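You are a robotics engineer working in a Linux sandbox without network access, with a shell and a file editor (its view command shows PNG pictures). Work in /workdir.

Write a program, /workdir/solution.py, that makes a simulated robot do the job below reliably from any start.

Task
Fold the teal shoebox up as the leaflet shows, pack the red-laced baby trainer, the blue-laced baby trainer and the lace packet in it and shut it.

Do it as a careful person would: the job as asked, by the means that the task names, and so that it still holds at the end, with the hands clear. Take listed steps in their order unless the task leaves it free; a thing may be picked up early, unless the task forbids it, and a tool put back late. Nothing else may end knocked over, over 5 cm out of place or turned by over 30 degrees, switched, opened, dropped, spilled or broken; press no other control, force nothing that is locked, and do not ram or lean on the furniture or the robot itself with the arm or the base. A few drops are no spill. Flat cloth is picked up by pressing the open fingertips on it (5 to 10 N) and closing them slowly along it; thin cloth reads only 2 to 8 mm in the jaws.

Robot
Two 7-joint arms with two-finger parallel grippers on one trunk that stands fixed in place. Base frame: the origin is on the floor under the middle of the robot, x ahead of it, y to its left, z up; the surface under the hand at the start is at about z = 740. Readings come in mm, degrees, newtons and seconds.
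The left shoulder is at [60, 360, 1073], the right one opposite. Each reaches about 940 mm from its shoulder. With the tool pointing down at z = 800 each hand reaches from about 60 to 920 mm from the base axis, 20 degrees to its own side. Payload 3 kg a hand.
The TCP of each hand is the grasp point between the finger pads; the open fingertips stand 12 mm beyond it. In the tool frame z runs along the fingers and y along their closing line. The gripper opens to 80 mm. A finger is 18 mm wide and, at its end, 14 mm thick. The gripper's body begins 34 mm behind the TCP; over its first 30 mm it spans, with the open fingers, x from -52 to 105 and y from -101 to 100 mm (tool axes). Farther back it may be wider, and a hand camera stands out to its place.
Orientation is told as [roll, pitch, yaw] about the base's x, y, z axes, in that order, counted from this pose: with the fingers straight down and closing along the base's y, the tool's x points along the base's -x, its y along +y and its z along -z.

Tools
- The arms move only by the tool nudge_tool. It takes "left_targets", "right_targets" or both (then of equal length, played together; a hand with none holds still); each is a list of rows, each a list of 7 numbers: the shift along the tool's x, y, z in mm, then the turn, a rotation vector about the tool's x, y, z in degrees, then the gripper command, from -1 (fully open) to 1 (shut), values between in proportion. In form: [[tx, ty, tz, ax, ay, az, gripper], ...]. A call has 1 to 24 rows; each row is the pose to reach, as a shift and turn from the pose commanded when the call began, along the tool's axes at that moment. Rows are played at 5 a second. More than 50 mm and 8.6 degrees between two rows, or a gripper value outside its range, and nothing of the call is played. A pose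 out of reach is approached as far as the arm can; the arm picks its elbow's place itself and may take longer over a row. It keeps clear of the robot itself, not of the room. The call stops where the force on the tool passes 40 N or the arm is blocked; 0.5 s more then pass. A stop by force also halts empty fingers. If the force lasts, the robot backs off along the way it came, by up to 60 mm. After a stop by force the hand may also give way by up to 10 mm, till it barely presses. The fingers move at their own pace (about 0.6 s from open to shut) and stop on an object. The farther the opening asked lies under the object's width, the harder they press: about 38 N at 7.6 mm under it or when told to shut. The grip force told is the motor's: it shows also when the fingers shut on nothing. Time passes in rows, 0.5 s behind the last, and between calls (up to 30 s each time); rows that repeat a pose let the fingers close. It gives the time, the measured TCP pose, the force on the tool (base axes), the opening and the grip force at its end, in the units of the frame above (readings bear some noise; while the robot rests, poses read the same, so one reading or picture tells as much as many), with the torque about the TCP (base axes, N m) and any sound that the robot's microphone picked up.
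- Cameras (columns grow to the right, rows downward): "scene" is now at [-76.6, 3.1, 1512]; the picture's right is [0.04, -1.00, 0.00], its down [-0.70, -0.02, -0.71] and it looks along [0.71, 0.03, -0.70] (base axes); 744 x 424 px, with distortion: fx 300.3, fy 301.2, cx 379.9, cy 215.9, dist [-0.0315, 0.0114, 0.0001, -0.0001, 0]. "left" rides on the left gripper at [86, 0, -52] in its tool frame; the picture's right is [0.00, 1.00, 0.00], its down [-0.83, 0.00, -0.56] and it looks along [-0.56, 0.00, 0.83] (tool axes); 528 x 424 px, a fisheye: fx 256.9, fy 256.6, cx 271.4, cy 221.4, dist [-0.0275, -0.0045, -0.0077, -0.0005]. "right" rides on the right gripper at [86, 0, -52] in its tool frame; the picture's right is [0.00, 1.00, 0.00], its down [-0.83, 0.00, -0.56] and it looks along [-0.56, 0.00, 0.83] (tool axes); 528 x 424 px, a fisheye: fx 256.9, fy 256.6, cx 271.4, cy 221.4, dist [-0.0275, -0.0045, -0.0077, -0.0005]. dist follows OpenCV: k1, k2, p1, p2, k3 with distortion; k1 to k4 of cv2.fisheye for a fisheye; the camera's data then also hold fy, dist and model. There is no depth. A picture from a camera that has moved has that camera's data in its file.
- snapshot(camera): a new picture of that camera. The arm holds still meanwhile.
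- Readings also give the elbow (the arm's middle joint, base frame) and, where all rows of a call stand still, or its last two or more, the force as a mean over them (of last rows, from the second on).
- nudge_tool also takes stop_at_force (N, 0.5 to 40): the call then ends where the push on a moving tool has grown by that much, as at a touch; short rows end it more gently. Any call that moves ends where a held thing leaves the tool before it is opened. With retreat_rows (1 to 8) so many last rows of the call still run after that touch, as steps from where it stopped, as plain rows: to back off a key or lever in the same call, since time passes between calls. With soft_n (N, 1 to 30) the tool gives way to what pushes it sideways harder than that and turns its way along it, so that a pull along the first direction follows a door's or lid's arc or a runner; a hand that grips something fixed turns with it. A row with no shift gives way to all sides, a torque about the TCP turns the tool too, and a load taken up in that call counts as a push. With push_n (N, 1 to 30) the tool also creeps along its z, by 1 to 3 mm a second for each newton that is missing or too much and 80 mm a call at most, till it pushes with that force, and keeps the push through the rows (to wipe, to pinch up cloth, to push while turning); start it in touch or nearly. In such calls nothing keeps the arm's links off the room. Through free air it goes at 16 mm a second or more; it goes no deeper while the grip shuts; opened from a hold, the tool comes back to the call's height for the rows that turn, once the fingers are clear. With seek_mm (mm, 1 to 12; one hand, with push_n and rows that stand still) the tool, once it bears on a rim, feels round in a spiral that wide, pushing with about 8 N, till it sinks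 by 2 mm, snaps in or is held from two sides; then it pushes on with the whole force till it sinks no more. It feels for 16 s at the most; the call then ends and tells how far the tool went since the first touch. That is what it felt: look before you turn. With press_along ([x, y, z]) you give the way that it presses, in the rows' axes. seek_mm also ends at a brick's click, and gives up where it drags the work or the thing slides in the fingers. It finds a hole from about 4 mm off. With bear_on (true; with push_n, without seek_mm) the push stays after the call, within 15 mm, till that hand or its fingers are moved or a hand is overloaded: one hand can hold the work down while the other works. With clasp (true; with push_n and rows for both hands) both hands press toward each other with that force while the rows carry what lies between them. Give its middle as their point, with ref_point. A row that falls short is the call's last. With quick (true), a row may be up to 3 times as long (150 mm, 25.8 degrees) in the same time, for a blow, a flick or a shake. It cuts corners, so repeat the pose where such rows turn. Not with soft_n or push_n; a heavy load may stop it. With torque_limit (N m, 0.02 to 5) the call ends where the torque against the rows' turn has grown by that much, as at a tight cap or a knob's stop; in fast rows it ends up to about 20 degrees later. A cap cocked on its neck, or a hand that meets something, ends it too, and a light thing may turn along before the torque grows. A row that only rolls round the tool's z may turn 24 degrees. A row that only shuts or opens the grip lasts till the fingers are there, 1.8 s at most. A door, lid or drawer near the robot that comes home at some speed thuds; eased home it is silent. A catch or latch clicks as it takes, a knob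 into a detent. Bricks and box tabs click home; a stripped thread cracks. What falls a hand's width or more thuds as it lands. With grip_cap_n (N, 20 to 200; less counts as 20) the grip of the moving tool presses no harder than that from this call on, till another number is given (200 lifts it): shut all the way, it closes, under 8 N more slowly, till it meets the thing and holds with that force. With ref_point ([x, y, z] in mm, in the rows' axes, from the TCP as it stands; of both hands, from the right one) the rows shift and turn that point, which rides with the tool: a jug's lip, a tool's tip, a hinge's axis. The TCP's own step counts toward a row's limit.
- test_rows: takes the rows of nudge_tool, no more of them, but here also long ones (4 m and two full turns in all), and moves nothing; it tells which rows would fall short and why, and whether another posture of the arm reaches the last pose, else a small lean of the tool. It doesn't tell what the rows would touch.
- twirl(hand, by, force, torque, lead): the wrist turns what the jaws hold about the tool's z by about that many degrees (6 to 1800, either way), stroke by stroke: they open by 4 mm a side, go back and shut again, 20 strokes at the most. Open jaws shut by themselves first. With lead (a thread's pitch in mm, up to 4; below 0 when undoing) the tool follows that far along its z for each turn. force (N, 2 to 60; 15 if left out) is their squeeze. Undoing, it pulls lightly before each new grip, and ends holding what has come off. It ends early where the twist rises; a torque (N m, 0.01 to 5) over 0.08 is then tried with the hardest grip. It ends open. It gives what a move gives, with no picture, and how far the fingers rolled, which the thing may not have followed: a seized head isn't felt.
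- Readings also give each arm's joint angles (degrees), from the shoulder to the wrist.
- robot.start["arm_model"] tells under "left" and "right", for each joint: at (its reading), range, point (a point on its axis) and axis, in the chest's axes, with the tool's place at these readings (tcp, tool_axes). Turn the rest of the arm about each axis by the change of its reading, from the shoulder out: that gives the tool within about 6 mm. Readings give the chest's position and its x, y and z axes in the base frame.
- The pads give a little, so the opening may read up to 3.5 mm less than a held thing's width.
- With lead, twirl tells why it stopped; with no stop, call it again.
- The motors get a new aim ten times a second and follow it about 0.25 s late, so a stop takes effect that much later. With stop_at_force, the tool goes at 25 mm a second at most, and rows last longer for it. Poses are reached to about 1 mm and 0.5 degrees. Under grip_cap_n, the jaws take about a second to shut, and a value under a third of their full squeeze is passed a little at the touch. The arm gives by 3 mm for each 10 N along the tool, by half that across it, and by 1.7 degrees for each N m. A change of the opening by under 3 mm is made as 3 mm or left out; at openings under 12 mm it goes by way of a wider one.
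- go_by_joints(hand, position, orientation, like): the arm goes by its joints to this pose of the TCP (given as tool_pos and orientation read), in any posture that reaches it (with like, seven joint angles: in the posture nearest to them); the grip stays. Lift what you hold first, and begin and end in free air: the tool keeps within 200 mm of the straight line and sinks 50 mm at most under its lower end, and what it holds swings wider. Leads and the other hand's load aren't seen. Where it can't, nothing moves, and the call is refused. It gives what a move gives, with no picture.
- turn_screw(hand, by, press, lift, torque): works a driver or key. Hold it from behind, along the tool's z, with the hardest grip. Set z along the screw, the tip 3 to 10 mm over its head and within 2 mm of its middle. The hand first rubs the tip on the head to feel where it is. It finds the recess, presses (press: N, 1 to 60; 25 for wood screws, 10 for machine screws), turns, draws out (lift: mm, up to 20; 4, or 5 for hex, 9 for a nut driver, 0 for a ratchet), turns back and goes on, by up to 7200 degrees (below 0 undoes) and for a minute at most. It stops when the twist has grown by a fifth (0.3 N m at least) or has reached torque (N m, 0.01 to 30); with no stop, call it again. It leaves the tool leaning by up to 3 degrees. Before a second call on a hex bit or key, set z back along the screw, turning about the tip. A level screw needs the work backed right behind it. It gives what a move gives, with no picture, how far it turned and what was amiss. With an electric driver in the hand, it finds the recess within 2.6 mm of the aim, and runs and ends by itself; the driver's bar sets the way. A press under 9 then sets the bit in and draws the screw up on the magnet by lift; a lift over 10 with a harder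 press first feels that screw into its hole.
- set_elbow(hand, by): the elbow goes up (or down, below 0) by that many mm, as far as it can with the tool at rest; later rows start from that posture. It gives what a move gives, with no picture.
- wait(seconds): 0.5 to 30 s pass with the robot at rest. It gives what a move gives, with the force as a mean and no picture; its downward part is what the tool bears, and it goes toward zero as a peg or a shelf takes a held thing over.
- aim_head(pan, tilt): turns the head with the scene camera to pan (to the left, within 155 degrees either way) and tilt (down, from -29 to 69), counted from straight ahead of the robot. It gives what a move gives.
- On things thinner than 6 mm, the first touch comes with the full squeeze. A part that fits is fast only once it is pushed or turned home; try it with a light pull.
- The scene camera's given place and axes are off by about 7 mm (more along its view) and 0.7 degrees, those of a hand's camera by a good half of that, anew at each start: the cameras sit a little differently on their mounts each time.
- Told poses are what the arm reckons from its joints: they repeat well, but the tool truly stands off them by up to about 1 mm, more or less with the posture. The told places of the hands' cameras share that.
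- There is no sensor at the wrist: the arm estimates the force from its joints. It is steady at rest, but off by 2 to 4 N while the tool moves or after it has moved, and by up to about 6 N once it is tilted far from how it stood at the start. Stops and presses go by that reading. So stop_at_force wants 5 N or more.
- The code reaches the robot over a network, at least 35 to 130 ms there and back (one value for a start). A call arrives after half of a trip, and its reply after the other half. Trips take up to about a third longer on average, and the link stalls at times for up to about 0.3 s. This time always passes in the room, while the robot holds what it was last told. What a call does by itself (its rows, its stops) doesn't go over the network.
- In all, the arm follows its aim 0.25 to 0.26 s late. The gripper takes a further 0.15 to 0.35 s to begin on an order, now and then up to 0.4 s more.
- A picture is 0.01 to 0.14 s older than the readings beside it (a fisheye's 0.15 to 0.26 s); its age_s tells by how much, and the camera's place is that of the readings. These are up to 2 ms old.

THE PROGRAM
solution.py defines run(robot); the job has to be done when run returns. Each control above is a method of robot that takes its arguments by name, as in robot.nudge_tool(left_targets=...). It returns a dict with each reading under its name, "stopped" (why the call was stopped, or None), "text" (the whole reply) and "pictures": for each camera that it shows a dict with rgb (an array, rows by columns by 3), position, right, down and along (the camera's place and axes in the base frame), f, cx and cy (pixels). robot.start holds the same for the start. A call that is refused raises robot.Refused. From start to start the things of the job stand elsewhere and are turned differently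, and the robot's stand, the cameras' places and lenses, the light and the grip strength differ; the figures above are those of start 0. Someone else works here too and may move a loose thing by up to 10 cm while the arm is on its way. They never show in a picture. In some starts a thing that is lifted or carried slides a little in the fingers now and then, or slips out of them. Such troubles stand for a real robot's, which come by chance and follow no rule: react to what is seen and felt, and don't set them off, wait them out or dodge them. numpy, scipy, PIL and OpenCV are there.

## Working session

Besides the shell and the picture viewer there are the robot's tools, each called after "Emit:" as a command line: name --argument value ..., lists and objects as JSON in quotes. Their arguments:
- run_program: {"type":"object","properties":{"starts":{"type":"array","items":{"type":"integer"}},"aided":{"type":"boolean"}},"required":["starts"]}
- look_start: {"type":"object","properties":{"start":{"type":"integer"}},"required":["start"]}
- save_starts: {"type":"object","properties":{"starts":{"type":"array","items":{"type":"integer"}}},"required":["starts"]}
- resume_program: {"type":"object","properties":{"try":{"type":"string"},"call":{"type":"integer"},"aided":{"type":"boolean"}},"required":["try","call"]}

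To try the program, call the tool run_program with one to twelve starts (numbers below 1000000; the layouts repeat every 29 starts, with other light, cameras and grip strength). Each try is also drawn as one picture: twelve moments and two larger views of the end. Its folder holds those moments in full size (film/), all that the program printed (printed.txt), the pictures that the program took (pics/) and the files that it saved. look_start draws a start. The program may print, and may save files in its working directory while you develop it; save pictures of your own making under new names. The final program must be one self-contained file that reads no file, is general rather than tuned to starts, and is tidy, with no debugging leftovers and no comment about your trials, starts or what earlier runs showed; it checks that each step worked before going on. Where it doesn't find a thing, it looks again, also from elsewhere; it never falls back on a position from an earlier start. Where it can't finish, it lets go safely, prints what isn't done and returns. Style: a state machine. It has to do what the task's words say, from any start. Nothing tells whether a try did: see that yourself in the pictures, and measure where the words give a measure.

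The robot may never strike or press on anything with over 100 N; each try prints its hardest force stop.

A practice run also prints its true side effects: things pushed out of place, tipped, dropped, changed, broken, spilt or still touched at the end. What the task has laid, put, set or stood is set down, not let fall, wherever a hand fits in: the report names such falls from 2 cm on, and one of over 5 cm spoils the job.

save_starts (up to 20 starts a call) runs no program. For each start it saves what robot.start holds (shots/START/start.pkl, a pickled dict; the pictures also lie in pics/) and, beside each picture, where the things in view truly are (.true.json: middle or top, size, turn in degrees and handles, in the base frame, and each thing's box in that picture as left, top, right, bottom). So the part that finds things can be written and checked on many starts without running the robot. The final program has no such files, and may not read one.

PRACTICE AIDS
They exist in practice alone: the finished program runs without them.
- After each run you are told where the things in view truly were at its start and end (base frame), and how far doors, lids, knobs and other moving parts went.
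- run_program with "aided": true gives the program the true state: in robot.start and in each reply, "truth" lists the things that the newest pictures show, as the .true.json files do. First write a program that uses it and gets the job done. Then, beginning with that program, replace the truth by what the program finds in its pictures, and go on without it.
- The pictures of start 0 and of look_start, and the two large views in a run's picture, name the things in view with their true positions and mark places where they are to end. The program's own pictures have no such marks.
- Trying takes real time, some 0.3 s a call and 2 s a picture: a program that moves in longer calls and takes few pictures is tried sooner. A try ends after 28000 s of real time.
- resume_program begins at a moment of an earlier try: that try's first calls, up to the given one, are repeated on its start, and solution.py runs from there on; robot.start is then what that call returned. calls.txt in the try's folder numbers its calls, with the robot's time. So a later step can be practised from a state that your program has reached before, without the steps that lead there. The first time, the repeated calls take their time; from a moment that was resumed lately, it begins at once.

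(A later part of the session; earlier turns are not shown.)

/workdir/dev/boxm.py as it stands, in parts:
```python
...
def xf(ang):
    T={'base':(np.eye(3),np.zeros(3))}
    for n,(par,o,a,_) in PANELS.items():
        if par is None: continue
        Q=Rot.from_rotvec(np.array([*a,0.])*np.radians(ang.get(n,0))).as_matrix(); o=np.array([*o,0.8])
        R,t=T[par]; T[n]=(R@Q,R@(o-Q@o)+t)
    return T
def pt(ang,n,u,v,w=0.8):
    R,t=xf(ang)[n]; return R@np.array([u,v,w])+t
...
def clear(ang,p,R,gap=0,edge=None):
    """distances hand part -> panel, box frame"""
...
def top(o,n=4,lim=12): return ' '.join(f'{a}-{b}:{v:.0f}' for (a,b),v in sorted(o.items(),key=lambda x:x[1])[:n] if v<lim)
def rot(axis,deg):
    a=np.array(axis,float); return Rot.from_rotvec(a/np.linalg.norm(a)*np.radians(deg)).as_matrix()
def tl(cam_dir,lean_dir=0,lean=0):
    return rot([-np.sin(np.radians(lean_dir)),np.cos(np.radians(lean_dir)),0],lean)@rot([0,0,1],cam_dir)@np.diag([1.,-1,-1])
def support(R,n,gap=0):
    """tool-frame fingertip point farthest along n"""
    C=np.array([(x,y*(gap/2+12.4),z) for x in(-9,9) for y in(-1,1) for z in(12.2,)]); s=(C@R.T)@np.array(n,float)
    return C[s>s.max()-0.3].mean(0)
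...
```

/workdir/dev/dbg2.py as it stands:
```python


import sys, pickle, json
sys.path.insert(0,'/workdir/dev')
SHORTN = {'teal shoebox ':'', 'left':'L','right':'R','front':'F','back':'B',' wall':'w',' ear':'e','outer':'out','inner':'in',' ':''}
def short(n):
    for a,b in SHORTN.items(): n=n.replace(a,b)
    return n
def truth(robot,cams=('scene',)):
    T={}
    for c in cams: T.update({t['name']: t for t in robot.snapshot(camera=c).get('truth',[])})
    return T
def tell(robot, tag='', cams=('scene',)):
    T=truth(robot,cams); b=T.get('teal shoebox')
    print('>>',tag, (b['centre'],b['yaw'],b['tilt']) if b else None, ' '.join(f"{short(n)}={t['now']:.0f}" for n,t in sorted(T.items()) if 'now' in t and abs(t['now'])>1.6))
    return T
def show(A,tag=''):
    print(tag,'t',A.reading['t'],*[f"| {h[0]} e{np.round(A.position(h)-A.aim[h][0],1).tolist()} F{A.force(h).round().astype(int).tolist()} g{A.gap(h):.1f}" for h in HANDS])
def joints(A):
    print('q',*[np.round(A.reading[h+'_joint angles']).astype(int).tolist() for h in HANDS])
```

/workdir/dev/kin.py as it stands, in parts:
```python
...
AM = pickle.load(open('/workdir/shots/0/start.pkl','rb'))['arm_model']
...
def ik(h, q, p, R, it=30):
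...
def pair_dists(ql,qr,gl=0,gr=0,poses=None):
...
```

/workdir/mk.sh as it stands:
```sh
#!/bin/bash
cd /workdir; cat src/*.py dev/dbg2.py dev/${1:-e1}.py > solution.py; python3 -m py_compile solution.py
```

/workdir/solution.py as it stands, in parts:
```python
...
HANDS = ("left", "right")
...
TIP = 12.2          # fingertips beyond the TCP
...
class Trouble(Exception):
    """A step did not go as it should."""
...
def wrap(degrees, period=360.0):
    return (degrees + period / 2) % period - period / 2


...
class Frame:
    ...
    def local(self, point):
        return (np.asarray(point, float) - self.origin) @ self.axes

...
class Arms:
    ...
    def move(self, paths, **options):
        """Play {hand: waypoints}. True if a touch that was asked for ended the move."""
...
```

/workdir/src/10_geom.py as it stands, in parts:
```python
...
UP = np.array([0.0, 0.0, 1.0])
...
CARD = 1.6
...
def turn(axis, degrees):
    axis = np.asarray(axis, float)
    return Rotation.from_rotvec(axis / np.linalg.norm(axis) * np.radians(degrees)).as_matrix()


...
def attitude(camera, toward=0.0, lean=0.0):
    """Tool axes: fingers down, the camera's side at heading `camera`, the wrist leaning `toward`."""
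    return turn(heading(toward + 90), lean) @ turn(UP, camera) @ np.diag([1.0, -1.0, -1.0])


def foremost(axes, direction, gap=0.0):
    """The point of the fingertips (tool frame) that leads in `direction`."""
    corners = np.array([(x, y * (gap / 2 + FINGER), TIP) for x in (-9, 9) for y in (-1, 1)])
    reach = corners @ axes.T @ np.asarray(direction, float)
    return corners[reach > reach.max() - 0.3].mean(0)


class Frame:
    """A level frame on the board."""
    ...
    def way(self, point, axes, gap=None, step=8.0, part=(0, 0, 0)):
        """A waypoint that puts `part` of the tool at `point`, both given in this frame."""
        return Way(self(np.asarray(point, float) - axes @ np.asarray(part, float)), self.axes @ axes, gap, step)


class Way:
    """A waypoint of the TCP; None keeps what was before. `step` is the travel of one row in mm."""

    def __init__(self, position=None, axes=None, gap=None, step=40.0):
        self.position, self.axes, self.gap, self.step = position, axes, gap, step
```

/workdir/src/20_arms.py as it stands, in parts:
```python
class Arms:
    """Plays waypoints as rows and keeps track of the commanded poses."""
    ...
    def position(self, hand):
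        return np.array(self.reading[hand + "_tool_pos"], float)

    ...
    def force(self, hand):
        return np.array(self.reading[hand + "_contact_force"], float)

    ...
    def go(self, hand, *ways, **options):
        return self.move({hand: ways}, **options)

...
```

```bash
cd /workdir; tail -4 runs/017_start3/calls.txt
cat > dev/chk.py <<'E'
import sys; sys.path.insert(0,'/workdir/dev')
from boxm import *
from kin import *
Q0={h:AM[h]['at'] for h in AM}
def arms(F,L,Rr,q):
    o,Rf=F
    for h,(p,R,g) in (('left',L),('right',Rr)):
        q[h],e=ik(h,q[h],o+Rf@p,Rf@R,80)
        if e>1: print('IK',h,round(e,1))
    d=pair_dists(q['left'],q['right'],L[2],Rr[2])
    return {k:v-(20 if set(k)<= {'body','l7','l6','l5','l4'} else 0) for k,v in d.items()}
def tip(p,R,n,g=0): return (np.array(p,float)-R@support(R,n,g),R,g)
def nof(o,*names): return {k:v for k,v in o.items() if not(k[0]=='finger' and k[1] in names)}
DN=[0,0,-1]
E
cat > /tmp/a.py <<'E'
exec(open('/workdir/dev/chk.py').read())
F=(np.array([444+75,0,746.]),rot([0,0,1],-90))
for RL,RR,hu,pu in ((tl(115,135,22),tl(-60,-45,26),-15,30),(tl(120,140,22),tl(-65,-40,26),-20,30)):
    q=dict(Q0); print()
    L=tip((hu,46,1.6),RL,DN)
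    for a in (60,90,120,150,170):
        ang={'front':a}; n=xf(ang)['front'][0][:,2]
        R=tip(pt(ang,'front',pu,-100,0),RR,n)
        print(a,'L',top(nof(clear(ang,*L),'base','table','back'),2,20),'| R',top(clear(ang,*R,edge=((0,1),-75)),3,20),'|',top(arms(F,L,R,q),2,40))
RR=tl(-85,-75,38)
for a in (0,10,20,30,45,60):
    ang={'front':a}; n=xf(ang)['front'][0][:,2]
    R=tip(pt(ang,'front',30,-100,-np.interp(a,[0,50],[16,0])),RR,[0,.5,.5])
    print(a,top(clear(ang,*R,edge=((0,1),-75)),4,20),'|',top(arms(F,L,R,q),2,40),q['right'].round())
E
python3 /tmp/a.py
```

```text
24 50.8 s snapshot
25 53.0 s nudge_tool
26 56.8 s nudge_tool
27 56.8 s snapshot

60 L  | R finger-front:-2 body-Rfe:16 body-front:17 | 
90 L  | R finger-front:1 body-Rfe:15 body-front:18 | 
120 L  | R finger-front:1 body-Rfe:16 | 
150 L body-front:18 body-Lfe:19 | R finger-front:1 finger-base:15 finger-table:16 | block-block:27
170 L  | R finger-front:1 finger-base:8 finger-table:10 | block-block:6 body-block:29

60 L  | R finger-front:-2 body-Rfe:12 body-front:15 | 
90 L  | R finger-front:1 body-Rfe:11 body-front:16 | 
120 L  | R finger-front:1 body-Rfe:13 body-front:20 | 
150 L body-front:15 body-Lfe:15 | R finger-front:1 finger-base:15 body-Rfe:16 | block-block:30
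170 L  | R finger-front:1 finger-base:8 finger-table:10 | block-block:8 body-block:31
IK right 16.7
0 finger-front:-3 body-Rfe:14 body-front:16 |  [ 83.  48. -24. 147.  21. -33.  46.]
IK right 8.9
10 finger-front:-1 body-Rfe:17 body-front:18 |  [ 90.  48. -32. 148.  14. -33.  54.]
IK right 4.3
20 finger-front:-1 body-Rfe:19 |  [ 92.  47. -35. 150.  11. -33.  56.]
30 finger-front:-1 |  [ 93.  45. -36. 150.  10. -33.  56.]
45 finger-front:-1 |  [ 93.  43. -38. 151.   9. -32.  54.]
60 finger-front:-0 |  [ 92.  42. -39. 150.   8. -31.  54.]
```

```bash
cd /workdir; cat > src/15_box.py <<'E'


def mirrored(outline):
    return [(-u, v) for u, v in outline][::-1]


def box_panels():
    """name: (parent, point on the crease, its axis, outline), flat, u to the right and v to the lid."""
    ear = [(83, 57.5), (136, 57.5), (136, 95), (112, 109), (83, 111)]
    panels = {
        "base": (None, None, None, [(-85.5, -56), (85.5, -56), (85.5, 56), (-85.5, 56)]),
        "front": ("base", (0, -56), (-1, 0),
                  [(-83, -113), (-10, -113), (-7, -106), (0, -103), (7, -106), (10, -113), (83, -113),
                   (83, -56), (-83, -56)]),
        "back": ("base", (0, 56), (1, 0), [(-83, 56), (83, 56), (83, 113), (-83, 113)]),
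        "lid": ("back", (0, 113), (1, 0),
                [(-78.5, 113), (78.5, 113), (78.5, 218), (73.5, 222.5), (-73.5, 222.5), (-78.5, 218)]),
        "tuck": ("lid", (0, 222.5), (1, 0),
                 [(-73.5, 222.5), (73.5, 222.5), (73, 255), (67, 269), (54, 275), (-54, 275), (-67, 269), (-73, 255)]),
    }
    for side, sign in (("R", 1), ("L", -1)):
        for name, parent, crease, outline in (
                ("fe", "front", 83, [(u, -v) for u, v in ear][::-1]),
                ("be", "back", 83, ear),
                ("out", "base", 85.5, [(85.5, -56), (142.5, -56), (142.5, 56), (85.5, 56)]),
                ("top", side + "out", 142.5, [(142.5, -54), (147.7, -54), (147.7, 54), (142.5, 54)]),
                ("in", side + "top", 147.7, [(147.7, -54), (204, -51), (204, 51), (147.7, 54)]),
                ("wing", "lid", 78.5,
                 [(78.5, 114), (88, 116), (100, 124), (112, 137), (127, 162), (127, 200), (78.5, 218)])):
            panels[side + name] = (parent, (crease * sign, 0), (0, -sign), outline if sign > 0 else mirrored(outline))
    return panels


PANELS = box_panels()


def placements(folds):
    """Rotation and shift of every panel for the given crease angles."""
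    placed = {"base": (np.eye(3), np.zeros(3))}
    for name, (parent, point, axis, _) in PANELS.items():
        if parent:
            bend, point = turn((*axis, 0), folds.get(name, 0.0)), np.array([*point, CARD / 2])
            axes, shift = placed[parent]
            placed[name] = (axes @ bend, axes @ (point - bend @ point) + shift)
    return placed


def spot(folds, name, u, v, w=0.0):
    """Where the point (u, v, w) of a panel lies, and the normal of the panel's inner face."""
    axes, shift = placements(folds)[name]
    return axes @ np.array([u, v, w], float) + shift, axes[:, 2]


def blend(first, second, share):
    twist = Rotation.from_matrix(first.T @ second).as_rotvec()
    return first @ Rotation.from_rotvec(twist * np.clip(share, 0, 1)).as_matrix()
E
cat >> src/10_geom.py <<'E'
E
python3 - <<'E'
p='/workdir/src/10_geom.py'; s=open(p).read()
s=s.replace('''

class Way:''','''
    def touch(self, point, axes, direction, gap=0.0, step=8.0):
        """A waypoint that puts the fingertip leading in `direction` at `point`."""
        return self.way(point, axes, gap, step, foremost(axes, direction, gap))


class Way:''')
open(p,'w').write(s)
E
cat >> dev/dbg2.py <<'E'
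def tframe(robot,cams=('right','left','scene')):
    for c in cams:
        b=truth(robot,(c,)).get('teal shoebox')
        if b: return Frame([*b['centre'][:2],746],b['yaw'])
E
cat > dev/e1.py <<'E'


def press(A,h,F,p,R,sink=5.5):
    p=np.array([*p,CARD])
    A.go(h,F.touch(p+[0,0,70],R,-UP,step=40),F.touch(p+[0,0,6],R,-UP,step=16),F.touch(p-[0,0,3],R,-UP,step=4))
    A.go(h,A.shift(h,[0,0,A.position(h)[2]-sink-A.aim[h][0][2]]))
def run(robot):
    A=Arms(robot); F=tframe(robot)
    RL=attitude(115,135,24); H=attitude(-65,-60,35); RR=attitude(-60,-45,27); pu=30
    A.go('right',F.way((60,-140,120),RR,0,40))
    press(A,'left',F,(-15,47),RL); show(A)
    def W(a,r=45):
        R=blend(H,RR,(a-20)/50); p,n=spot({'front':a},'front',pu,-56-r)
        return F.touch(p,R,n if a>45 else [0,.7,.7])
    A.go('right',F.touch((pu,-135,30),H,[0,.7,.7],step=25),F.touch((pu,-135,-22),H,[0,.7,.7],step=10),F.touch((pu,-103,-22),H,[0,.7,.7],step=6)); show(A); joints(A)
    A.go('right',*[W(a,46) for a in range(-20,91,10)]); show(A); tell(robot,'90',('right',))
    A.go('right',*[W(a) for a in range(100,161,10)]); show(A); tell(robot,'160',('right',))
    A.go('right',W(166),W(171)); show(A); tell(robot,'171',('right',)); joints(A)
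    A.go('right',*[W(a) for a in range(160,79,-10)],F.touch((pu,-90,50),RR,[0,1,0]),F.way((pu+30,-130,120),RR,step=30)); tell(robot,'rest',('right','scene'))
    A.go('left',A.shift('left',[0,0,12]),A.shift('left',[30,60,130],30))
    tell(robot,'end',('left','scene'))
E
./mk.sh
```

```text
(no output)
```

Emit:
resume_program --try "017_start3" --call 26 --aided true

```text
start 3: the program crashed; ended at 66 s after 5 calls; force stops 0; side effects: baby box is still touched; picture: runs/018_start3/film.png
truly, at the start (base frame, mm): teal shoebox middle [680.0, -37.0, 747.0], turned 41.0 degrees; red-laced baby trainer middle [777.0, 185.0, 766.0], turned -89.0 degrees; teal shoebox inside top [677.0, -34.0, 748.0], turned 41.0 degrees; blue-laced baby trainer middle [790.0, -276.0, 766.0], turned -108.0 degrees; lace packet middle [542.0, -349.0, 755.0], turned 110.0 degrees; teal shoebox tuck flap middle [518.0, 151.0, 747.0], turned to 0.0 degrees (shut 90.0, open 0.0); teal shoebox lid middle [571.0, 90.0, 747.0], turned to 0.0 degrees (shut 90.0, open 0.0); teal shoebox left lid wing middle [494.0, 27.0, 747.0], turned to 0.0 degrees (shut 90.0, open 0.0); teal shoebox right lid wing middle [644.0, 156.0, 747.0], turned to 0.0 degrees (shut 90.0, open 0.0); teal shoebox back wall middle [625.0, 27.0, 747.0], turned to -0.0 degrees (shut 90.0, open 0.0); teal shoebox left front ear middle [652.0, -170.0, 747.0], turned to -0.0 degrees (shut 90.0, open 0.0); teal shoebox left back ear middle [544.0, -45.0, 747.0], turned to 0.0 degrees (shut 90.0, open 0.0); teal shoebox left inner wall middle [547.0, -152.0, 747.0], turned to -0.0 degrees (shut 90.0, open 0.0); teal shoebox right back ear middle [708.0, 96.0, 747.0], turned to 0.0 degrees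 (shut 90.0, open 0.0); packing kit board middle [664.0, 4.0, 743.0], turned -90.0 degrees; teal shoebox left wall top middle [570.0, -132.0, 747.0], turned to -0.0 degrees (shut 90.0, open 0.0)
truly, at the end (base frame, mm): teal shoebox middle [521.0, 0.0, 747.0], turned -90.0 degrees; red-laced baby trainer middle [816.0, 181.0, 766.0], turned -40.0 degrees; teal shoebox inside top [525.0, 0.0, 748.0], turned -90.0 degrees; blue-laced baby trainer middle [790.0, -277.0, 766.0], turned -108.0 degrees; lace packet middle [542.0, -349.0, 755.0], turned 110.0 degrees; teal shoebox back wall middle [605.0, 0.0, 747.0], turned to -0.0 degrees (shut 90.0, open 0.0); packing kit board middle [664.0, 4.0, 743.0], turned -90.0 degrees; teal shoebox front wall middle [437.0, 0.0, 747.0], turned to 0.0 degrees (shut 90.0, open 0.0); teal shoebox left back ear middle [604.0, 108.0, 747.0], turned to 0.0 degrees (shut 90.0, open 0.0); teal shoebox right back ear middle [604.0, -108.0, 747.0], turned to 0.0 degrees (shut 90.0, open 0.0); teal shoebox right front ear middle [438.0, -108.0, 747.0], turned to 0.0 degrees (shut 90.0, open 0.0); teal shoebox lid middle [689.0, 0.0, 747.0], turned to 0.0 degrees (shut 90.0, open 0.0); teal shoebox left outer wall middle [521.0, 115.0, 747.0], turned to 0.0 degrees (shut 90.0, open 0.0); teal shoebox right outer wall middle [521.0, -114.0, 747.0], turned to 0.0 degrees (shut 90.0, open 0.0); teal shoebox left wall top middle [521.0, 146.0, 747.0], turned to -0.0 degrees (shut 90.0, open 0.0); teal shoebox left lid wing middle [690.0, 99.0, 747.0], turned to 0.0 degrees (shut 90.0, open 0.0)
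truly, parts that move: teal shoebox tuck flap turns from 90 (shut) to 0 (open) degrees: 0 at the start, 0 to 0.1 on the way, 0.1 at the end; teal shoebox lid turns from 90 (shut) to 0 (open) degrees: 0 at the start, 0 to 0 on the way, 0 at the end; teal shoebox left lid wing turns from 90 (shut) to 0 (open) degrees: 0 at the start, 0 to 0.1 on the way, 0 at the end; teal shoebox right lid wing turns from 90 (shut) to 0 (open) degrees: 0 at the start, 0 to 0 on the way, 0 at the end; teal shoebox back wall turns from 90 (shut) to 0 (open) degrees: -0 at the start, -0 to -0 on the way, -0 at the end; teal shoebox left front ear turns from 90 (shut) to 0 (open) degrees: -0 at the start, -0 to -0 on the way, 0 at the end; teal shoebox left back ear turns from 90 (shut) to 0 (open) degrees: 0 at the start, 0 to 0 on the way, 0 at the end; teal shoebox left inner wall turns from 90 (shut) to 0 (open) degrees: -0 at the start, -0 to 0.2 on the way, 0.1 at the end
 t 64.3 | l e[0.7, -0.4, 4.8] F[-1, 2, 9] g0.0 | r e[-0.3, -0.2, -0.5] F[-1, -1, 1] g0.0
Traceback (most recent call last):
  File "solution.py", line 249, in run
    A.go('right',F.touch((pu,-135,30),H,[0,.7,.7],step=25),F.touch((pu,-135,-22),H,[0,.7,.7],step=10),F.touch((pu,-103,-22),H,[0,.7,.7],step=6)); show(A); joints(A)
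    ~~~~^^^^^^^^^^^^^^^^^^^^^^^^^^^^^^^^^^^^^^^^^^^^^^^^^^^^^^^^^^^^^^^^^^^^^^^^^^^^^^^^^^^^^^^^^^^^^^^^^^^^^^^^^^^^^^^^^^^^^^^^^^^^^^^^^^^^^^^^
  File "solution.py", line 204, in go
    return self.move({hand: ways}, **options)
           ~~~~~~~~~^^^^^^^^^^^^^^^^^^^^^^^^^
  File "solution.py", line 200, in move
    raise Trouble(f"the {hand} arm fell short by {distance:.0f} mm, {angle:.0f} degrees")
<run_path>.Trouble: the right arm fell short by 95 mm, 5 degrees
```

```bash
cd /workdir; cat >> dev/chk.py <<'E'
def swivel(h,q):
    t,R,P,A=fk(h,q); S,E,W=P[1],P[3],P[5]; d=(W-S)/np.linalg.norm(W-S); up=np.array([0,0,1.])-d*d[2]; up/=np.linalg.norm(up)
    out=np.cross(up,d)*(1 if h=='left' else -1); e=E-S
    return np.degrees(np.arctan2(e@out,e@up))
def iks(h,q,p,R,sw,it=200):
    q=np.array(q,float)
    for _ in range(it):
        t,Rt,P,Ax=fk(h,q); s=swivel(h,q)
        e=np.r_[(p-t)/300, Rot.from_matrix(R@Rt.T).as_rotvec(),np.radians(sw-s)]
        if np.linalg.norm(e)<1e-4: break
        g=[(swivel(h,q+np.eye(7)[i]*.1)-s)/.1 if i<4 else 0 for i in range(7)]
        J=np.vstack([np.cross(Ax,t-P).T/300,Ax.T,g]); e*=min(1,0.2/np.linalg.norm(e))
        q=q+np.degrees(J.T@np.linalg.solve(J@J.T+1e-4*np.eye(7),e))
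    return q
E
cat > /tmp/a.py <<'E'
exec(open('/workdir/dev/chk.py').read())
print(swivel('right',Q0['right']), np.round(AM['right']['axis'],2).tolist(), np.round(AM['right']['point']).tolist())
for xe in (444,388):
  o,Rf=(np.array([xe+75,0,746.]),rot([0,0,1],-90))
  for RR,v in ((tl(-65,-60,35),-125),(tl(-90,-90,30),-125)):
    p,R,_=tip((30,v,-22),RR,[0,.7,.7]); q=Q0['right']; print(xe)
    for sw in (0,30,50,70,90):
        q=iks('right',q,o+Rf@p,Rf@R,sw); print('  ',sw,q.round(),fk('right',q)[2][3].round())
E
python3 /tmp/a.py
```

```text
-0.8676058563621785 [[0.0, 0.0, 1.0], [-0.11, 0.99, 0.0], [-0.17, -0.02, 0.99], [-0.19, 0.98, -0.01], [0.72, 0.13, -0.68], [-0.18, 0.98, 0.0], [0.0, 0.0, -1.0]] [[60.0, -360.0, 0.0], [60.0, -360.0, 0.0], [8.0, -366.0, 312.0], [87.0, -350.0, 325.0], [418.0, -288.0, 123.0], [418.0, -288.0, 123.0], [505.0, -272.0, 16.0]]
444
   0 [ 56.  44.   0. 148.  20. -46.  12.] [ 218. -129. 1242.]
   30 [ 24.  52.  31. 144.  34. -56. -19.] [ 309. -201. 1212.]
   50 [  8.  64.  46. 142.  37. -65. -37.] [ 357. -258. 1161.]
   70 [ -4.  79.  56. 139.  36. -75. -54.] [ 383. -312. 1089.]
   90 [-13.  96.  64. 136.  32. -84. -71.] [ 379. -356. 1005.]
444
   0 [  46.   31.    0.  135. -110.   22.  153.] [ 224. -193. 1301.]
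   30 [  -2.   42.   45.  138. -115.   47.  140.] [ 318. -309. 1266.]
   50 [ -18.   58.   58.  140. -121.   63.  131.] [ 358. -383. 1204.]
   70 [ -29.   75.   65.  142. -129.   77.  122.] [ 372. -445. 1120.]
   90 [ -37.   93.   67.  144. -139.   90.  112.] [ 356. -488. 1024.]
388
   0 [ 65.  44.   0. 153.  25. -50.  18.] [ 180. -107. 1241.]
   30 [ 33.  52.  30. 149.  36. -61. -11.] [ 284. -167. 1211.]
   50 [ 16.  63.  44. 146.  38. -70. -28.] [ 341. -220. 1161.]
   70 [  3.  78.  54. 143.  36. -80. -45.] [ 375. -275. 1090.]
   90 [ -7.  95.  61. 141.  31. -89. -62.] [ 378. -324. 1006.]
388
   0 [  52.   28.    0.  140. -109.   25.  159.] [ 197. -184. 1311.]
   30 [   2.   41.   46.  143. -114.   50.  146.] [ 307. -291. 1275.]
   50 [ -14.   56.   59.  145. -120.   66.  138.] [ 355. -363. 1212.]
   70 [ -25.   74.   65.  147. -128.   81.  130.] [ 376. -425. 1127.]
   90 [ -34.   92.   66.  149. -138.   94.  119.] [ 364. -472. 1029.]
```

```bash
cd /workdir
cat > /tmp/a.py <<'E'
exec(open('/workdir/dev/chk.py').read())
E=((1,0),-35)
for xe in (388,447):
  F=(np.array([xe+35,-20,746.]),np.eye(3)); q=dict(Q0); print(xe)
  L=tip((-10,46,1.6),tl(90,90,23),DN)
  for a,u,RR in ((-28,-66,tl(-100,-90,30)),(0,-66,tl(-100,-90,30)),(45,-66,tl(-100,-90,28)),(70,-30,tl(-90,-90,25)),(100,28,tl(-90,-90,25)),(140,28,tl(-90,-90,25)),(170,28,tl(-90,-90,25))):
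    ang={'front':max(a,0)}; n=xf({'front':a})['front'][0][:,2]
    R=tip(pt({'front':a},'front',u,-102,0),RR,n if a>40 else [0,.7,.7])
    print(a,'L',top(nof(clear(ang,*L),'base','table','back'),2,20),'| R',top(clear(ang,*R,edge=E),3,20),'|',top(arms(F,L,R,q),2,30),q['left'].round(),q['right'].round())
E
python3 /tmp/a.py
```

```text
388
-28 L cam-lid:17 cam-table:19 | R finger-table:-4 finger-front:-3 body-table:-1 |  [  2.  36.  40. 143.  29.  -6. -86.] [  26.   27.    8.  145.  112.   23. -158.]
0 L cam-lid:17 cam-table:19 | R finger-front:-7 finger-table:3 finger-Lfe:14 |  [  2.  36.  40. 143.  29.  -6. -86.] [  25.   22.    9.  148.  108.   23. -153.]
45 L cam-lid:17 cam-table:19 | R finger-front:-3 finger-Lfe:12 |  [  2.  36.  40. 143.  29.  -6. -86.] [  26.   16.   12.  151.  100.   19. -141.]
70 L cam-lid:17 cam-table:19 | R finger-front:0 |  [  2.  36.  40. 143.  29.  -6. -86.] [  27.   16.   12.  148.   88.   16. -137.]
100 L cam-lid:17 cam-table:19 | R finger-front:1 |  [  2.  36.  40. 143.  29.  -6. -86.] [  27.   21.   10.  140.   74.   17. -125.]
140 L cam-lid:17 cam-table:19 | R finger-front:0 | block-block:26 l5-l5:29 [  2.  36.  40. 143.  29.  -6. -86.] [  29.   25.   11.  136.   76.   15. -125.]
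170 L cam-lid:17 cam-table:19 | R finger-front:1 finger-base:8 finger-table:10 | block-block:6 l5-l6:8 [  2.  36.  40. 143.  29.  -6. -86.] [  30.   29.   12.  132.   76.   13. -124.]
447
-28 L cam-lid:17 cam-table:19 | R finger-table:-4 finger-front:-3 body-table:-1 |  [  2.  37.  34. 135.  16.   1. -78.] [  12.   31.   17.  139.   97.   18. -149.]
0 L cam-lid:17 cam-table:19 | R finger-front:-7 finger-table:3 finger-Lfe:14 |  [  2.  37.  34. 135.  16.   1. -78.] [  12.   26.   18.  142.   93.   19. -144.]
45 L cam-lid:17 cam-table:19 | R finger-front:-3 finger-Lfe:12 |  [  2.  37.  34. 135.  16.   1. -78.] [  13.   20.   19.  144.   85.   17. -132.]
70 L cam-lid:17 cam-table:19 | R finger-front:0 |  [  2.  37.  34. 135.  16.   1. -78.] [  16.   20.   17.  141.   71.   16. -127.]
100 L cam-lid:17 cam-table:19 | R finger-front:1 |  [  2.  37.  34. 135.  16.   1. -78.] [  18.   26.   13.  132.   58.   19. -116.]
140 L cam-lid:17 cam-table:19 | R finger-front:0 | block-block:26 [  2.  37.  34. 135.  16.   1. -78.] [  20.   30.   14.  129.   59.   16. -114.]
170 L cam-lid:17 cam-table:19 | R finger-front:1 finger-base:8 finger-table:10 | block-block:6 l5-l5:10 [  2.  37.  34. 135.  16.   1. -78.] [  23.   33.   15.  126.   59.   15. -112.]
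```

```bash
cd /workdir; cat > src/40_job.py <<'E'


DRAG_SPOTS = [(176, 0), (-176, 0), (40, -84), (-40, -84), (30, 248), (-30, 248),
              (101, 175), (-101, 175), (108, -80), (-108, -80)]
HUB = np.array([0.0, 50.0, 0.0])


class Job:
    def __init__(self, robot):
        self.robot = robot
        self.arms = Arms(robot)
        self.eyes = Eyes(robot, self.arms)

    def press(self, hand, box, point, axes, gap=0.0, sink=6.5):
        """Hold the card down with the fingertips."""
        arms, point = self.arms, np.array([*point, CARD])
        arms.go(hand, box.touch(point + 70 * UP, axes, -UP, gap, 40), box.touch(point + 6 * UP, axes, -UP, gap, 16),
                box.touch(point - 3 * UP, axes, -UP, gap, 4))
        arms.go(hand, arms.shift(hand, UP * (arms.position(hand)[2] - sink - arms.aim[hand][0][2])))

    def stroke(self, box, goal):
        """One drag of the flat blank toward `goal`, with a fingertip of each hand pressed on it."""
        arms, edge = self.arms, self.eyes.edge
        spots = [box((u, v, 0)) for u, v in DRAG_SPOTS]
        twist, travel = wrap(goal.yaw - box.yaw), goal(HUB) - box(HUB)

        def slide(point, share):
            arm = point - box(HUB)
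            return (turn(UP, twist * share) @ arm - arm + travel * share) / 0.72

        share = min(1.0, 65 / max(np.linalg.norm(slide(point, 0.1)) * 10 for point in spots))
        spots = [p for p in spots if min(edge.local(p + k * slide(p, share))[0] for k in (0, 0.9)) > 15]
        ends = {"left": max(spots, key=lambda p: p[1]), "right": min(spots, key=lambda p: p[1])}
        ways = {hand: slide(point, share) for hand, point in ends.items()}
        starts = {hand: ends[hand] - 0.15 * ways[hand] + (CARD + TIP) * UP for hand in HANDS}
        facing = {"left": attitude(145), "right": attitude(215)}
        arms.move({hand: [Way(starts[hand] + 70 * UP, facing[hand], 0), Way(starts[hand] + 4 * UP, step=20),
                          Way(starts[hand] - 3 * UP, step=4)] for hand in HANDS})
        paths = {}
        for hand in HANDS:
            start = np.array([*starts[hand][:2], arms.position(hand)[2] - 2.5])
            end = start + ways[hand]
            paths[hand] = [Way(start), Way(end, step=np.linalg.norm(ways[hand]) / 8 + 0.01), Way(),
                           Way(end + 10 * UP, step=4), Way(end + 130 * UP)]
        arms.move(paths)

    def drag_to(self, goal_for, near, straight):
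        for _ in range(25):
            box = self.eyes.blank()
            goal = goal_for(box)
            if np.linalg.norm(goal(HUB) - box(HUB)) < near and abs(wrap(goal.yaw - box.yaw)) < straight:
                return box
            self.stroke(box, goal)
        raise Trouble("the blank does not follow the fingertips")

    def place_blank(self):
        """Bring the blank to the table's edge, its lid to the left and its near side jutting out."""
        edge = self.eyes.edge
        box = self.eyes.blank()
        hub = edge((135, 0, 0))

        def about(yaw):
            return Frame(hub - turn(UP, yaw) @ HUB, yaw)

        if abs(wrap(box.yaw - edge.yaw)) > 12:
            self.drag_to(lambda now: about(now.yaw), 25, 180)
            self.drag_to(lambda now: about(edge.yaw), 40, 8)
        self.drag_to(lambda now: Frame(edge((35, -30, 0)), edge.yaw), 3.5, 1.2)

    def fold_front(self):
        arms = self.arms
        box = self.eyes.blank()
        hook, push = attitude(-100, -90, 30), attitude(-90, -90, 25)
        under = (0, 0.7, 0.7)
        arms.go("right", box.touch((-66, -130, 110), hook, under, step=40))
        self.press("left", box, (-12, 46), attitude(90, 90, 23))

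        def along(angle):
            point, normal = spot({"front": angle}, "front", np.interp(angle, (50, 110), (-66, 34)), -100)
            return box.touch(point, blend(hook, push, (angle - 50) / 40), normal)

        lift = []
        for angle in range(0, 61, 10):
            rim = spot({"front": angle}, "front", -66, -113)[0]
            lift.append(box.touch(rim + (0, 7, -12), hook, under, step=6))
        arms.go("right", box.touch((-66, -130, 10), hook, under, step=25), box.touch((-66, -130, -17), hook, under),
                box.touch((-66, -106, -17), hook, under, step=5), *lift)
        self.log('60','right')
        arms.go("right", *map(along, (*range(70, 161, 10), 166, 171)))
        self.log('171','right')
        arms.go("right", *map(along, range(160, 79, -10)), box.touch((34, -90, 50), push, (0, 1, 0)),
                box.way((34, -130, 130), push, step=30))
        arms.go("left", arms.shift("left", 12 * UP), arms.shift("left", box.axes @ (0, 60, 130), 30))

    def fold_back(self):
        arms = self.arms
        box = self.eyes.blank()
        under = (0, -0.7, 0.7)

        def at(u, v, w, lean, step=10.0):
            return box.touch((u, v, w), attitude(np.interp(u, (-55, 0), (100, 90)), 90, lean), under, step=step)

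        def along(angle):
            point, normal = spot({"back": angle}, "back", np.interp(angle, (95, 130), (50, 20)), 102)
            return box.touch(point, attitude(90, 90, np.interp(angle, (95, 120), (45, 25))), normal)

        arms.go("left", at(-60, 295, 120, 30, 40))
        arms.go("right", box.way((120, -130, 150), attitude(-45), 60, 40))
        self.press("right", box, (186, 0), attitude(0, 0, 20), gap=60)
        arms.go("left", at(-60, 292, 10, 30, 25), at(-60, 292, -17, 30), at(-60, 266, -17, 30, 5), at(-60, 263, 15, 35, 6),
                at(-55, 250, 45, 52))
        self.log('45','left')
        arms.go("left", at(0, 235, 70, 58), at(55, 215, 92, 68), at(55, 182, 106, 70))
        self.log('106','left')
        arms.go("left", at(55, 146, 112, 70), at(55, 100, 88, 66), at(55, 72, 66, 56), along(95))
        self.log('95','left')
        arms.go("left", *map(along, (*range(105, 156, 10), 163, 169)))
        self.log('169','left')
        arms.go("left", *map(along, range(160, 89, -10)), at(50, 95, 52, 45), at(50, 160, 130, 30, 30))
        arms.go("right", arms.shift("right", 12 * UP), arms.shift("right", box.axes @ (30, -40, 200), 30))
E
cat > dev/eyes_truth.py <<'E'


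class Eyes:
    EDGES={}
    def __init__(s,robot,arms):
        s.robot=robot; s.arms=arms; s.edge=Frame([EDGE_X,0,746],0)
    def blank(s): return tframe(s.robot)
def _log(s,tag,*cams):
    show(s.arms,tag); tell(s.robot,'',cams or ('scene',))
Job.log=_log
E
cat > mk.sh <<'E'
#!/bin/bash
cd /workdir; cat src/*.py dev/dbg2.py dev/eyes_truth.py dev/${1:-e1}.py > solution.py; python3 -m py_compile solution.py
E
cat > dev/e1.py <<'E'


EDGE_X=396
def run(robot):
    J=Job(robot)
    J.place_blank(); J.log('A'); joints(J.arms)
    J.fold_front(); J.log('B','left','scene'); joints(J.arms)
    J.fold_back(); J.log('C','right','scene'); joints(J.arms)
E
./mk.sh
```

```text
(no output)
```

Emit:
run_program --starts '[8]' --aided true

```text
start 8: the program crashed; ended at 78 s after 43 calls; force stops 1, the hardest at 54 N; side effects: baby box is still touched; picture: runs/019_start8/film.png
truly, at the start (base frame, mm): teal shoebox middle [541.0, 43.0, 747.0], turned -90.0 degrees; red-laced baby trainer middle [655.0, 284.0, 766.0], turned -127.0 degrees; teal shoebox inside top [545.0, 43.0, 748.0], turned -90.0 degrees; blue-laced baby trainer middle [715.0, -229.0, 766.0], turned -158.0 degrees; lace packet middle [492.0, -322.0, 755.0], turned -6.0 degrees; teal shoebox left wall top middle [540.0, 188.0, 747.0], turned to -0.0 degrees (shut 90.0, open 0.0); teal shoebox left outer wall middle [540.0, 157.0, 747.0], turned to 0.0 degrees (shut 90.0, open 0.0); teal shoebox left inner wall middle [540.0, 219.0, 747.0], turned to -0.0 degrees (shut 90.0, open 0.0); teal shoebox left back ear middle [623.0, 151.0, 747.0], turned to 0.0 degrees (shut 90.0, open 0.0); teal shoebox left front ear middle [457.0, 151.0, 747.0], turned to -0.0 degrees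 (shut 90.0, open 0.0); teal shoebox right inner wall middle [542.0, -133.0, 747.0], turned to -0.0 degrees (shut 90.0, open 0.0); teal shoebox right wall top middle [541.0, -102.0, 747.0], turned to -0.0 degrees (shut 90.0, open 0.0); teal shoebox back wall middle [625.0, 43.0, 747.0], turned to -0.0 degrees (shut 90.0, open 0.0); packing kit board middle [616.0, 43.0, 743.0], turned -90.0 degrees; teal shoebox left lid wing middle [710.0, 143.0, 747.0], turned to 0.0 degrees (shut 90.0, open 0.0); teal shoebox right outer wall middle [541.0, -71.0, 747.0], turned to 0.0 degrees (shut 90.0, open 0.0)
truly, at the end (base frame, mm): teal shoebox middle [435.0, -31.0, 747.0], turned 0.0 degrees; red-laced baby trainer middle [655.0, 284.0, 766.0], turned -127.0 degrees; teal shoebox inside top [435.0, -27.0, 748.0], turned 0.0 degrees; blue-laced baby trainer middle [715.0, -229.0, 766.0], turned -158.0 degrees; lace packet middle [492.0, -322.0, 755.0], turned -6.0 degrees; teal shoebox back wall middle [435.0, 54.0, 747.0], turned to 0.0 degrees (shut 90.0, open 0.0); teal shoebox left front ear middle [326.0, -113.0, 747.0], turned to 0.0 degrees (shut 90.0, open 0.0); teal shoebox front wall middle [434.0, -115.0, 747.0], turned to 0.0 degrees (shut 90.0, open 0.0); teal shoebox left back ear middle [327.0, 53.0, 747.0], turned to 0.0 degrees (shut 90.0, open 0.0); teal shoebox left outer wall middle [320.0, -30.0, 747.0], turned to -0.3 degrees (shut 90.0, open 0.0); teal shoebox lid middle [436.0, 137.0, 747.0], turned to -0.0 degrees (shut 90.0, open 0.0); teal shoebox right back ear middle [543.0, 51.0, 747.0], turned to 0.0 degrees (shut 90.0, open 0.0); teal shoebox right outer wall middle [549.0, -32.0, 747.0], turned to 0.0 degrees (shut 90.0, open 0.0); teal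 shoebox left wall top middle [289.0, -30.0, 747.0], turned to -0.0 degrees (shut 90.0, open 0.0); teal shoebox left lid wing middle [337.0, 139.0, 747.0], turned to 0.0 degrees (shut 90.0, open 0.0); teal shoebox right wall top middle [580.0, -32.0, 747.0], turned to -0.0 degrees (shut 90.0, open 0.0)
truly, parts that move: teal shoebox left wall top turns from 90 (shut) to 0 (open) degrees: -0 at the start, -0.1 to -0 on the way, -0 at the end; teal shoebox left outer wall turns from 90 (shut) to 0 (open) degrees: 0 at the start, -0.3 to 0 on the way, -0.3 at the end; teal shoebox left inner wall turns from 90 (shut) to 0 (open) degrees: -0 at the start, -0 to 0.1 on the way, 0 at the end; teal shoebox left back ear turns from 90 (shut) to 0 (open) degrees: 0 at the start, 0 to 0 on the way, 0 at the end; teal shoebox left front ear turns from 90 (shut) to 0 (open) degrees: -0 at the start, -0 to -0 on the way, 0 at the end; teal shoebox right inner wall turns from 90 (shut) to 0 (open) degrees: -0 at the start, -0 to 0.1 on the way, 0 at the end; teal shoebox right wall top turns from 90 (shut) to 0 (open) degrees: -0 at the start, -0.1 to -0 on the way, -0 at the end; teal shoebox back wall turns from 90 (shut) to 0 (open) degrees: -0 at the start, -0 to -0 on the way, 0 at the end
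A t 69.7 | l e[-0.4, 0.1, 0.5] F[-1, 2, 0] g0.0 | r e[-0.6, -0.7, -1.1] F[0, -1, -2] g0.0
>>  ([434.0, -31.0, 747.0], 0.0, 0) 
q [12, -1, 8, 151, 0, 29, -15] [14, 7, 16, 141, -4, 32, -2]
Traceback (most recent call last):
  File "solution.py", line 371, in run
    J.fold_front(); J.log('B','left','scene'); joints(J.arms)
    ~~~~~~~~~~~~^^
  File "solution.py", line 296, in fold_front
    arms.go("right", box.touch((-66, -130, 10), hook, under, step=25), box.touch((-66, -130, -17), hook, under),
    ~~~~~~~^^^^^^^^^^^^^^^^^^^^^^^^^^^^^^^^^^^^^^^^^^^^^^^^^^^^^^^^^^^^^^^^^^^^^^^^^^^^^^^^^^^^^^^^^^^^^^^^^^^^^
  File "solution.py", line 204, in go
    return self.move({hand: ways}, **options)
           ~~~~~~~~~^^^^^^^^^^^^^^^^^^^^^^^^^
  File "solution.py", line 195, in move
    raise Trouble(f"the arm was stopped: {self.reading['stopped']}")
<run_path>.Trouble: the arm was stopped: stopped in row 8 (right hand): the force on the tool passed its limit at 54 N (the readings are from after the stop); the commanded pose is now the measured one
```

```bash
cd /workdir; ls runs/019_start8/film; tail -4 runs/019_start8/calls.txt; python3 -c "
import cv2
im=cv2.imread('runs/019_start8/film.png'); print(im.shape); cv2.imwrite('pics/z.png',im[600:])"
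```

```text
00_0s.png
01_7s.png
02_20s.png
03_26s.png
04_32s.png
05_39s.png
06_51s.png
07_58s.png
08_64s.png
09_70s.png
10_76s.png
11_78s.png
40 71.9 s nudge_tool
41 75.5 s nudge_tool
42 76.3 s nudge_tool
43 78.4 s nudge_tool
(1000, 1280, 3)
```

View /workdir/pics/z.png

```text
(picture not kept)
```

```bash
cd /workdir; cat > dev/e1.py <<'E'


EDGE_X=396
def run(robot):
    J=Job(robot); A=J.arms; box=Frame([434,-31,746],0)
    for cam,to,lean,u in ((-100,-90,30,-66),(-90,-90,30,-66),(-100,-100,30,-66),(-90,-90,30,-100),(-90,-90,15,-66),(-90,-90,0,-66),(-100,-110,30,-66)):
        R=attitude(cam,to,lean); f=lambda z,s: box.touch((u,-160,z),R,(0,.7,.7),step=s)
        A.go('right',f(25,20)); hit=A.go('right',f(-60,4),stop_at_force=6)
        p=box.local(A.position('right')+A.axes('right')@foremost(R,(0,.7,.7)))
        F=A.force('right'); M=np.array(A.reading['right_moment'])
        print(cam,to,lean,u,hit,p.round(1),F,M,'r',(np.cross(F,M)/(F@F)*1000).round(), np.round(A.reading['right_joint angles']))
        A.go('right',f(25,10))
E
./mk.sh
```

```text
(no output)
```

Emit:
resume_program --try "019_start8" --call 42

```text
start 8: the program ran to its end; ended at 115 s after 21 calls; force stops 2, the hardest at 40 N; side effects: none; picture: runs/020_start8/film.png
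truly, at the start (base frame, mm): teal shoebox middle [541.0, 43.0, 747.0], turned -90.0 degrees; red-laced baby trainer middle [655.0, 284.0, 766.0], turned -127.0 degrees; teal shoebox inside top [545.0, 43.0, 748.0], turned -90.0 degrees; blue-laced baby trainer middle [715.0, -229.0, 766.0], turned -158.0 degrees; lace packet middle [492.0, -322.0, 755.0], turned -6.0 degrees; teal shoebox left wall top middle [540.0, 188.0, 747.0], turned to -0.0 degrees (shut 90.0, open 0.0); teal shoebox left outer wall middle [540.0, 157.0, 747.0], turned to 0.0 degrees (shut 90.0, open 0.0); teal shoebox left inner wall middle [540.0, 219.0, 747.0], turned to -0.0 degrees (shut 90.0, open 0.0); teal shoebox left back ear middle [623.0, 151.0, 747.0], turned to 0.0 degrees (shut 90.0, open 0.0); teal shoebox left front ear middle [457.0, 151.0, 747.0], turned to -0.0 degrees (shut 90.0, open 0.0); teal shoebox right inner wall middle [542.0, -133.0, 747.0], turned to -0.0 degrees (shut 90.0, open 0.0); teal shoebox right wall top middle [541.0, -102.0, 747.0], turned to -0.0 degrees (shut 90.0, open 0.0); teal shoebox back wall middle [625.0, 43.0, 747.0], turned to -0.0 degrees (shut 90.0, open 0.0); packing kit board middle [616.0, 43.0, 743.0], turned -90.0 degrees; teal shoebox left lid wing middle [710.0, 143.0, 747.0], turned to 0.0 degrees (shut 90.0, open 0.0); teal shoebox right outer wall middle [541.0, -71.0, 747.0], turned to 0.0 degrees (shut 90.0, open 0.0)
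truly, at the end (base frame, mm): teal shoebox middle [436.0, -32.0, 747.0], turned 0.0 degrees; red-laced baby trainer middle [655.0, 284.0, 766.0], turned -127.0 degrees; teal shoebox inside top [436.0, -28.0, 748.0], turned 0.0 degrees; blue-laced baby trainer middle [715.0, -229.0, 766.0], turned -158.0 degrees; lace packet middle [492.0, -322.0, 755.0], turned -6.0 degrees; teal shoebox back wall middle [436.0, 53.0, 747.0], turned to -0.0 degrees (shut 90.0, open 0.0); teal shoebox left back ear middle [328.0, 52.0, 747.0], turned to 0.0 degrees (shut 90.0, open 0.0); teal shoebox left front ear middle [327.0, -114.0, 747.0], turned to 0.0 degrees (shut 90.0, open 0.0); teal shoebox left outer wall middle [321.0, -31.0, 747.0], turned to -0.3 degrees (shut 90.0, open 0.0); teal shoebox front wall middle [435.0, -116.0, 747.0], turned to 0.0 degrees (shut 90.0, open 0.0); teal shoebox lid middle [437.0, 136.0, 747.0], turned to 0.0 degrees (shut 90.0, open 0.0); teal shoebox right back ear middle [544.0, 51.0, 747.0], turned to 0.0 degrees (shut 90.0, open 0.0); teal shoebox right outer wall middle [550.0, -32.0, 747.0], turned to 0.0 degrees (shut 90.0, open 0.0); teal shoebox left wall top middle [290.0, -31.0, 747.0], turned to -0.0 degrees (shut 90.0, open 0.0); teal shoebox left lid wing middle [338.0, 139.0, 747.0], turned to 0.0 degrees (shut 90.0, open 0.0); teal shoebox right wall top middle [581.0, -33.0, 747.0], turned to -0.0 degrees (shut 90.0, open 0.0)
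truly, parts that move: teal shoebox left wall top turns from 90 (shut) to 0 (open) degrees: -0 at the start, -0.1 to -0 on the way, -0 at the end; teal shoebox left outer wall turns from 90 (shut) to 0 (open) degrees: 0 at the start, -0.3 to 0 on the way, -0.3 at the end; teal shoebox left inner wall turns from 90 (shut) to 0 (open) degrees: -0 at the start, -0 to 0.1 on the way, 0 at the end; teal shoebox left back ear turns from 90 (shut) to 0 (open) degrees: 0 at the start, 0 to 0 on the way, 0 at the end; teal shoebox left front ear turns from 90 (shut) to 0 (open) degrees: -0 at the start, -0 to -0 on the way, 0 at the end; teal shoebox right inner wall turns from 90 (shut) to 0 (open) degrees: -0 at the start, -0 to 0.1 on the way, 0 at the end; teal shoebox right wall top turns from 90 (shut) to 0 (open) degrees: -0 at the start, -0.1 to -0 on the way, -0 at the end; teal shoebox back wall turns from 90 (shut) to 0 (open) degrees: -0 at the start, -0 to -0 on the way, -0 at the end
-100 -90 30 -66 True [ -66.6 -160.4    5. ] [ 0.7 -1.2  1.2] [-0.08 -0.01 -0.05] r [ 21. -18. -31.] [   6.   20.   16.  152.   96.   22. -154.]
-90 -90 30 -66 True [ -69.5 -159.7  -13.5] [-12.5   0.    3.8] [-0.05  0.01 -0.2 ] r [ -0. -16.  -1.] [   7.   23.   16.  152.  104.   22. -172.]
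-100 -100 30 -66 True [ -62.7 -160.     3.3] [ 2.  -0.9  0.9] [-0.08  0.02 -0.06] r [ 6.  9. -6.] [   7.   20.   16.  152.  108.   22. -166.]
-90 -90 30 -100 True [ -99.4 -159.9  -29. ] [ 0.3 -1.1  0.8] [-0.11 -0.09 -0.05] r [ 65. -38. -76.] [  10.   25.   14.  153.  114.   23. -182.]
-90 -90 15 -66 True [ -66.5 -159.9  -21.6] [-0.6 -1.8  1. ] [ 0.13  0.03 -0.09] r [29. 17. 47.] [  14.   26.   18.  149.  100.    6. -160.]
-90 -90 0 -66 True [ -66.5 -159.6  -27.7] [-2.  -1.7  0.4] [ 0.11 -0.17  0.05] r [-2. 20. 75.] [ 31.  25.   5. 158.  34.  -4. -89.]
-100 -110 30 -66 True [ -64.5 -160.     1.2] [1.9 0.  1.7] [-0.19  0.15  0.02] r [-39. -56.  44.] [   2.   21.   20.  151.  125.   19. -183.]
```

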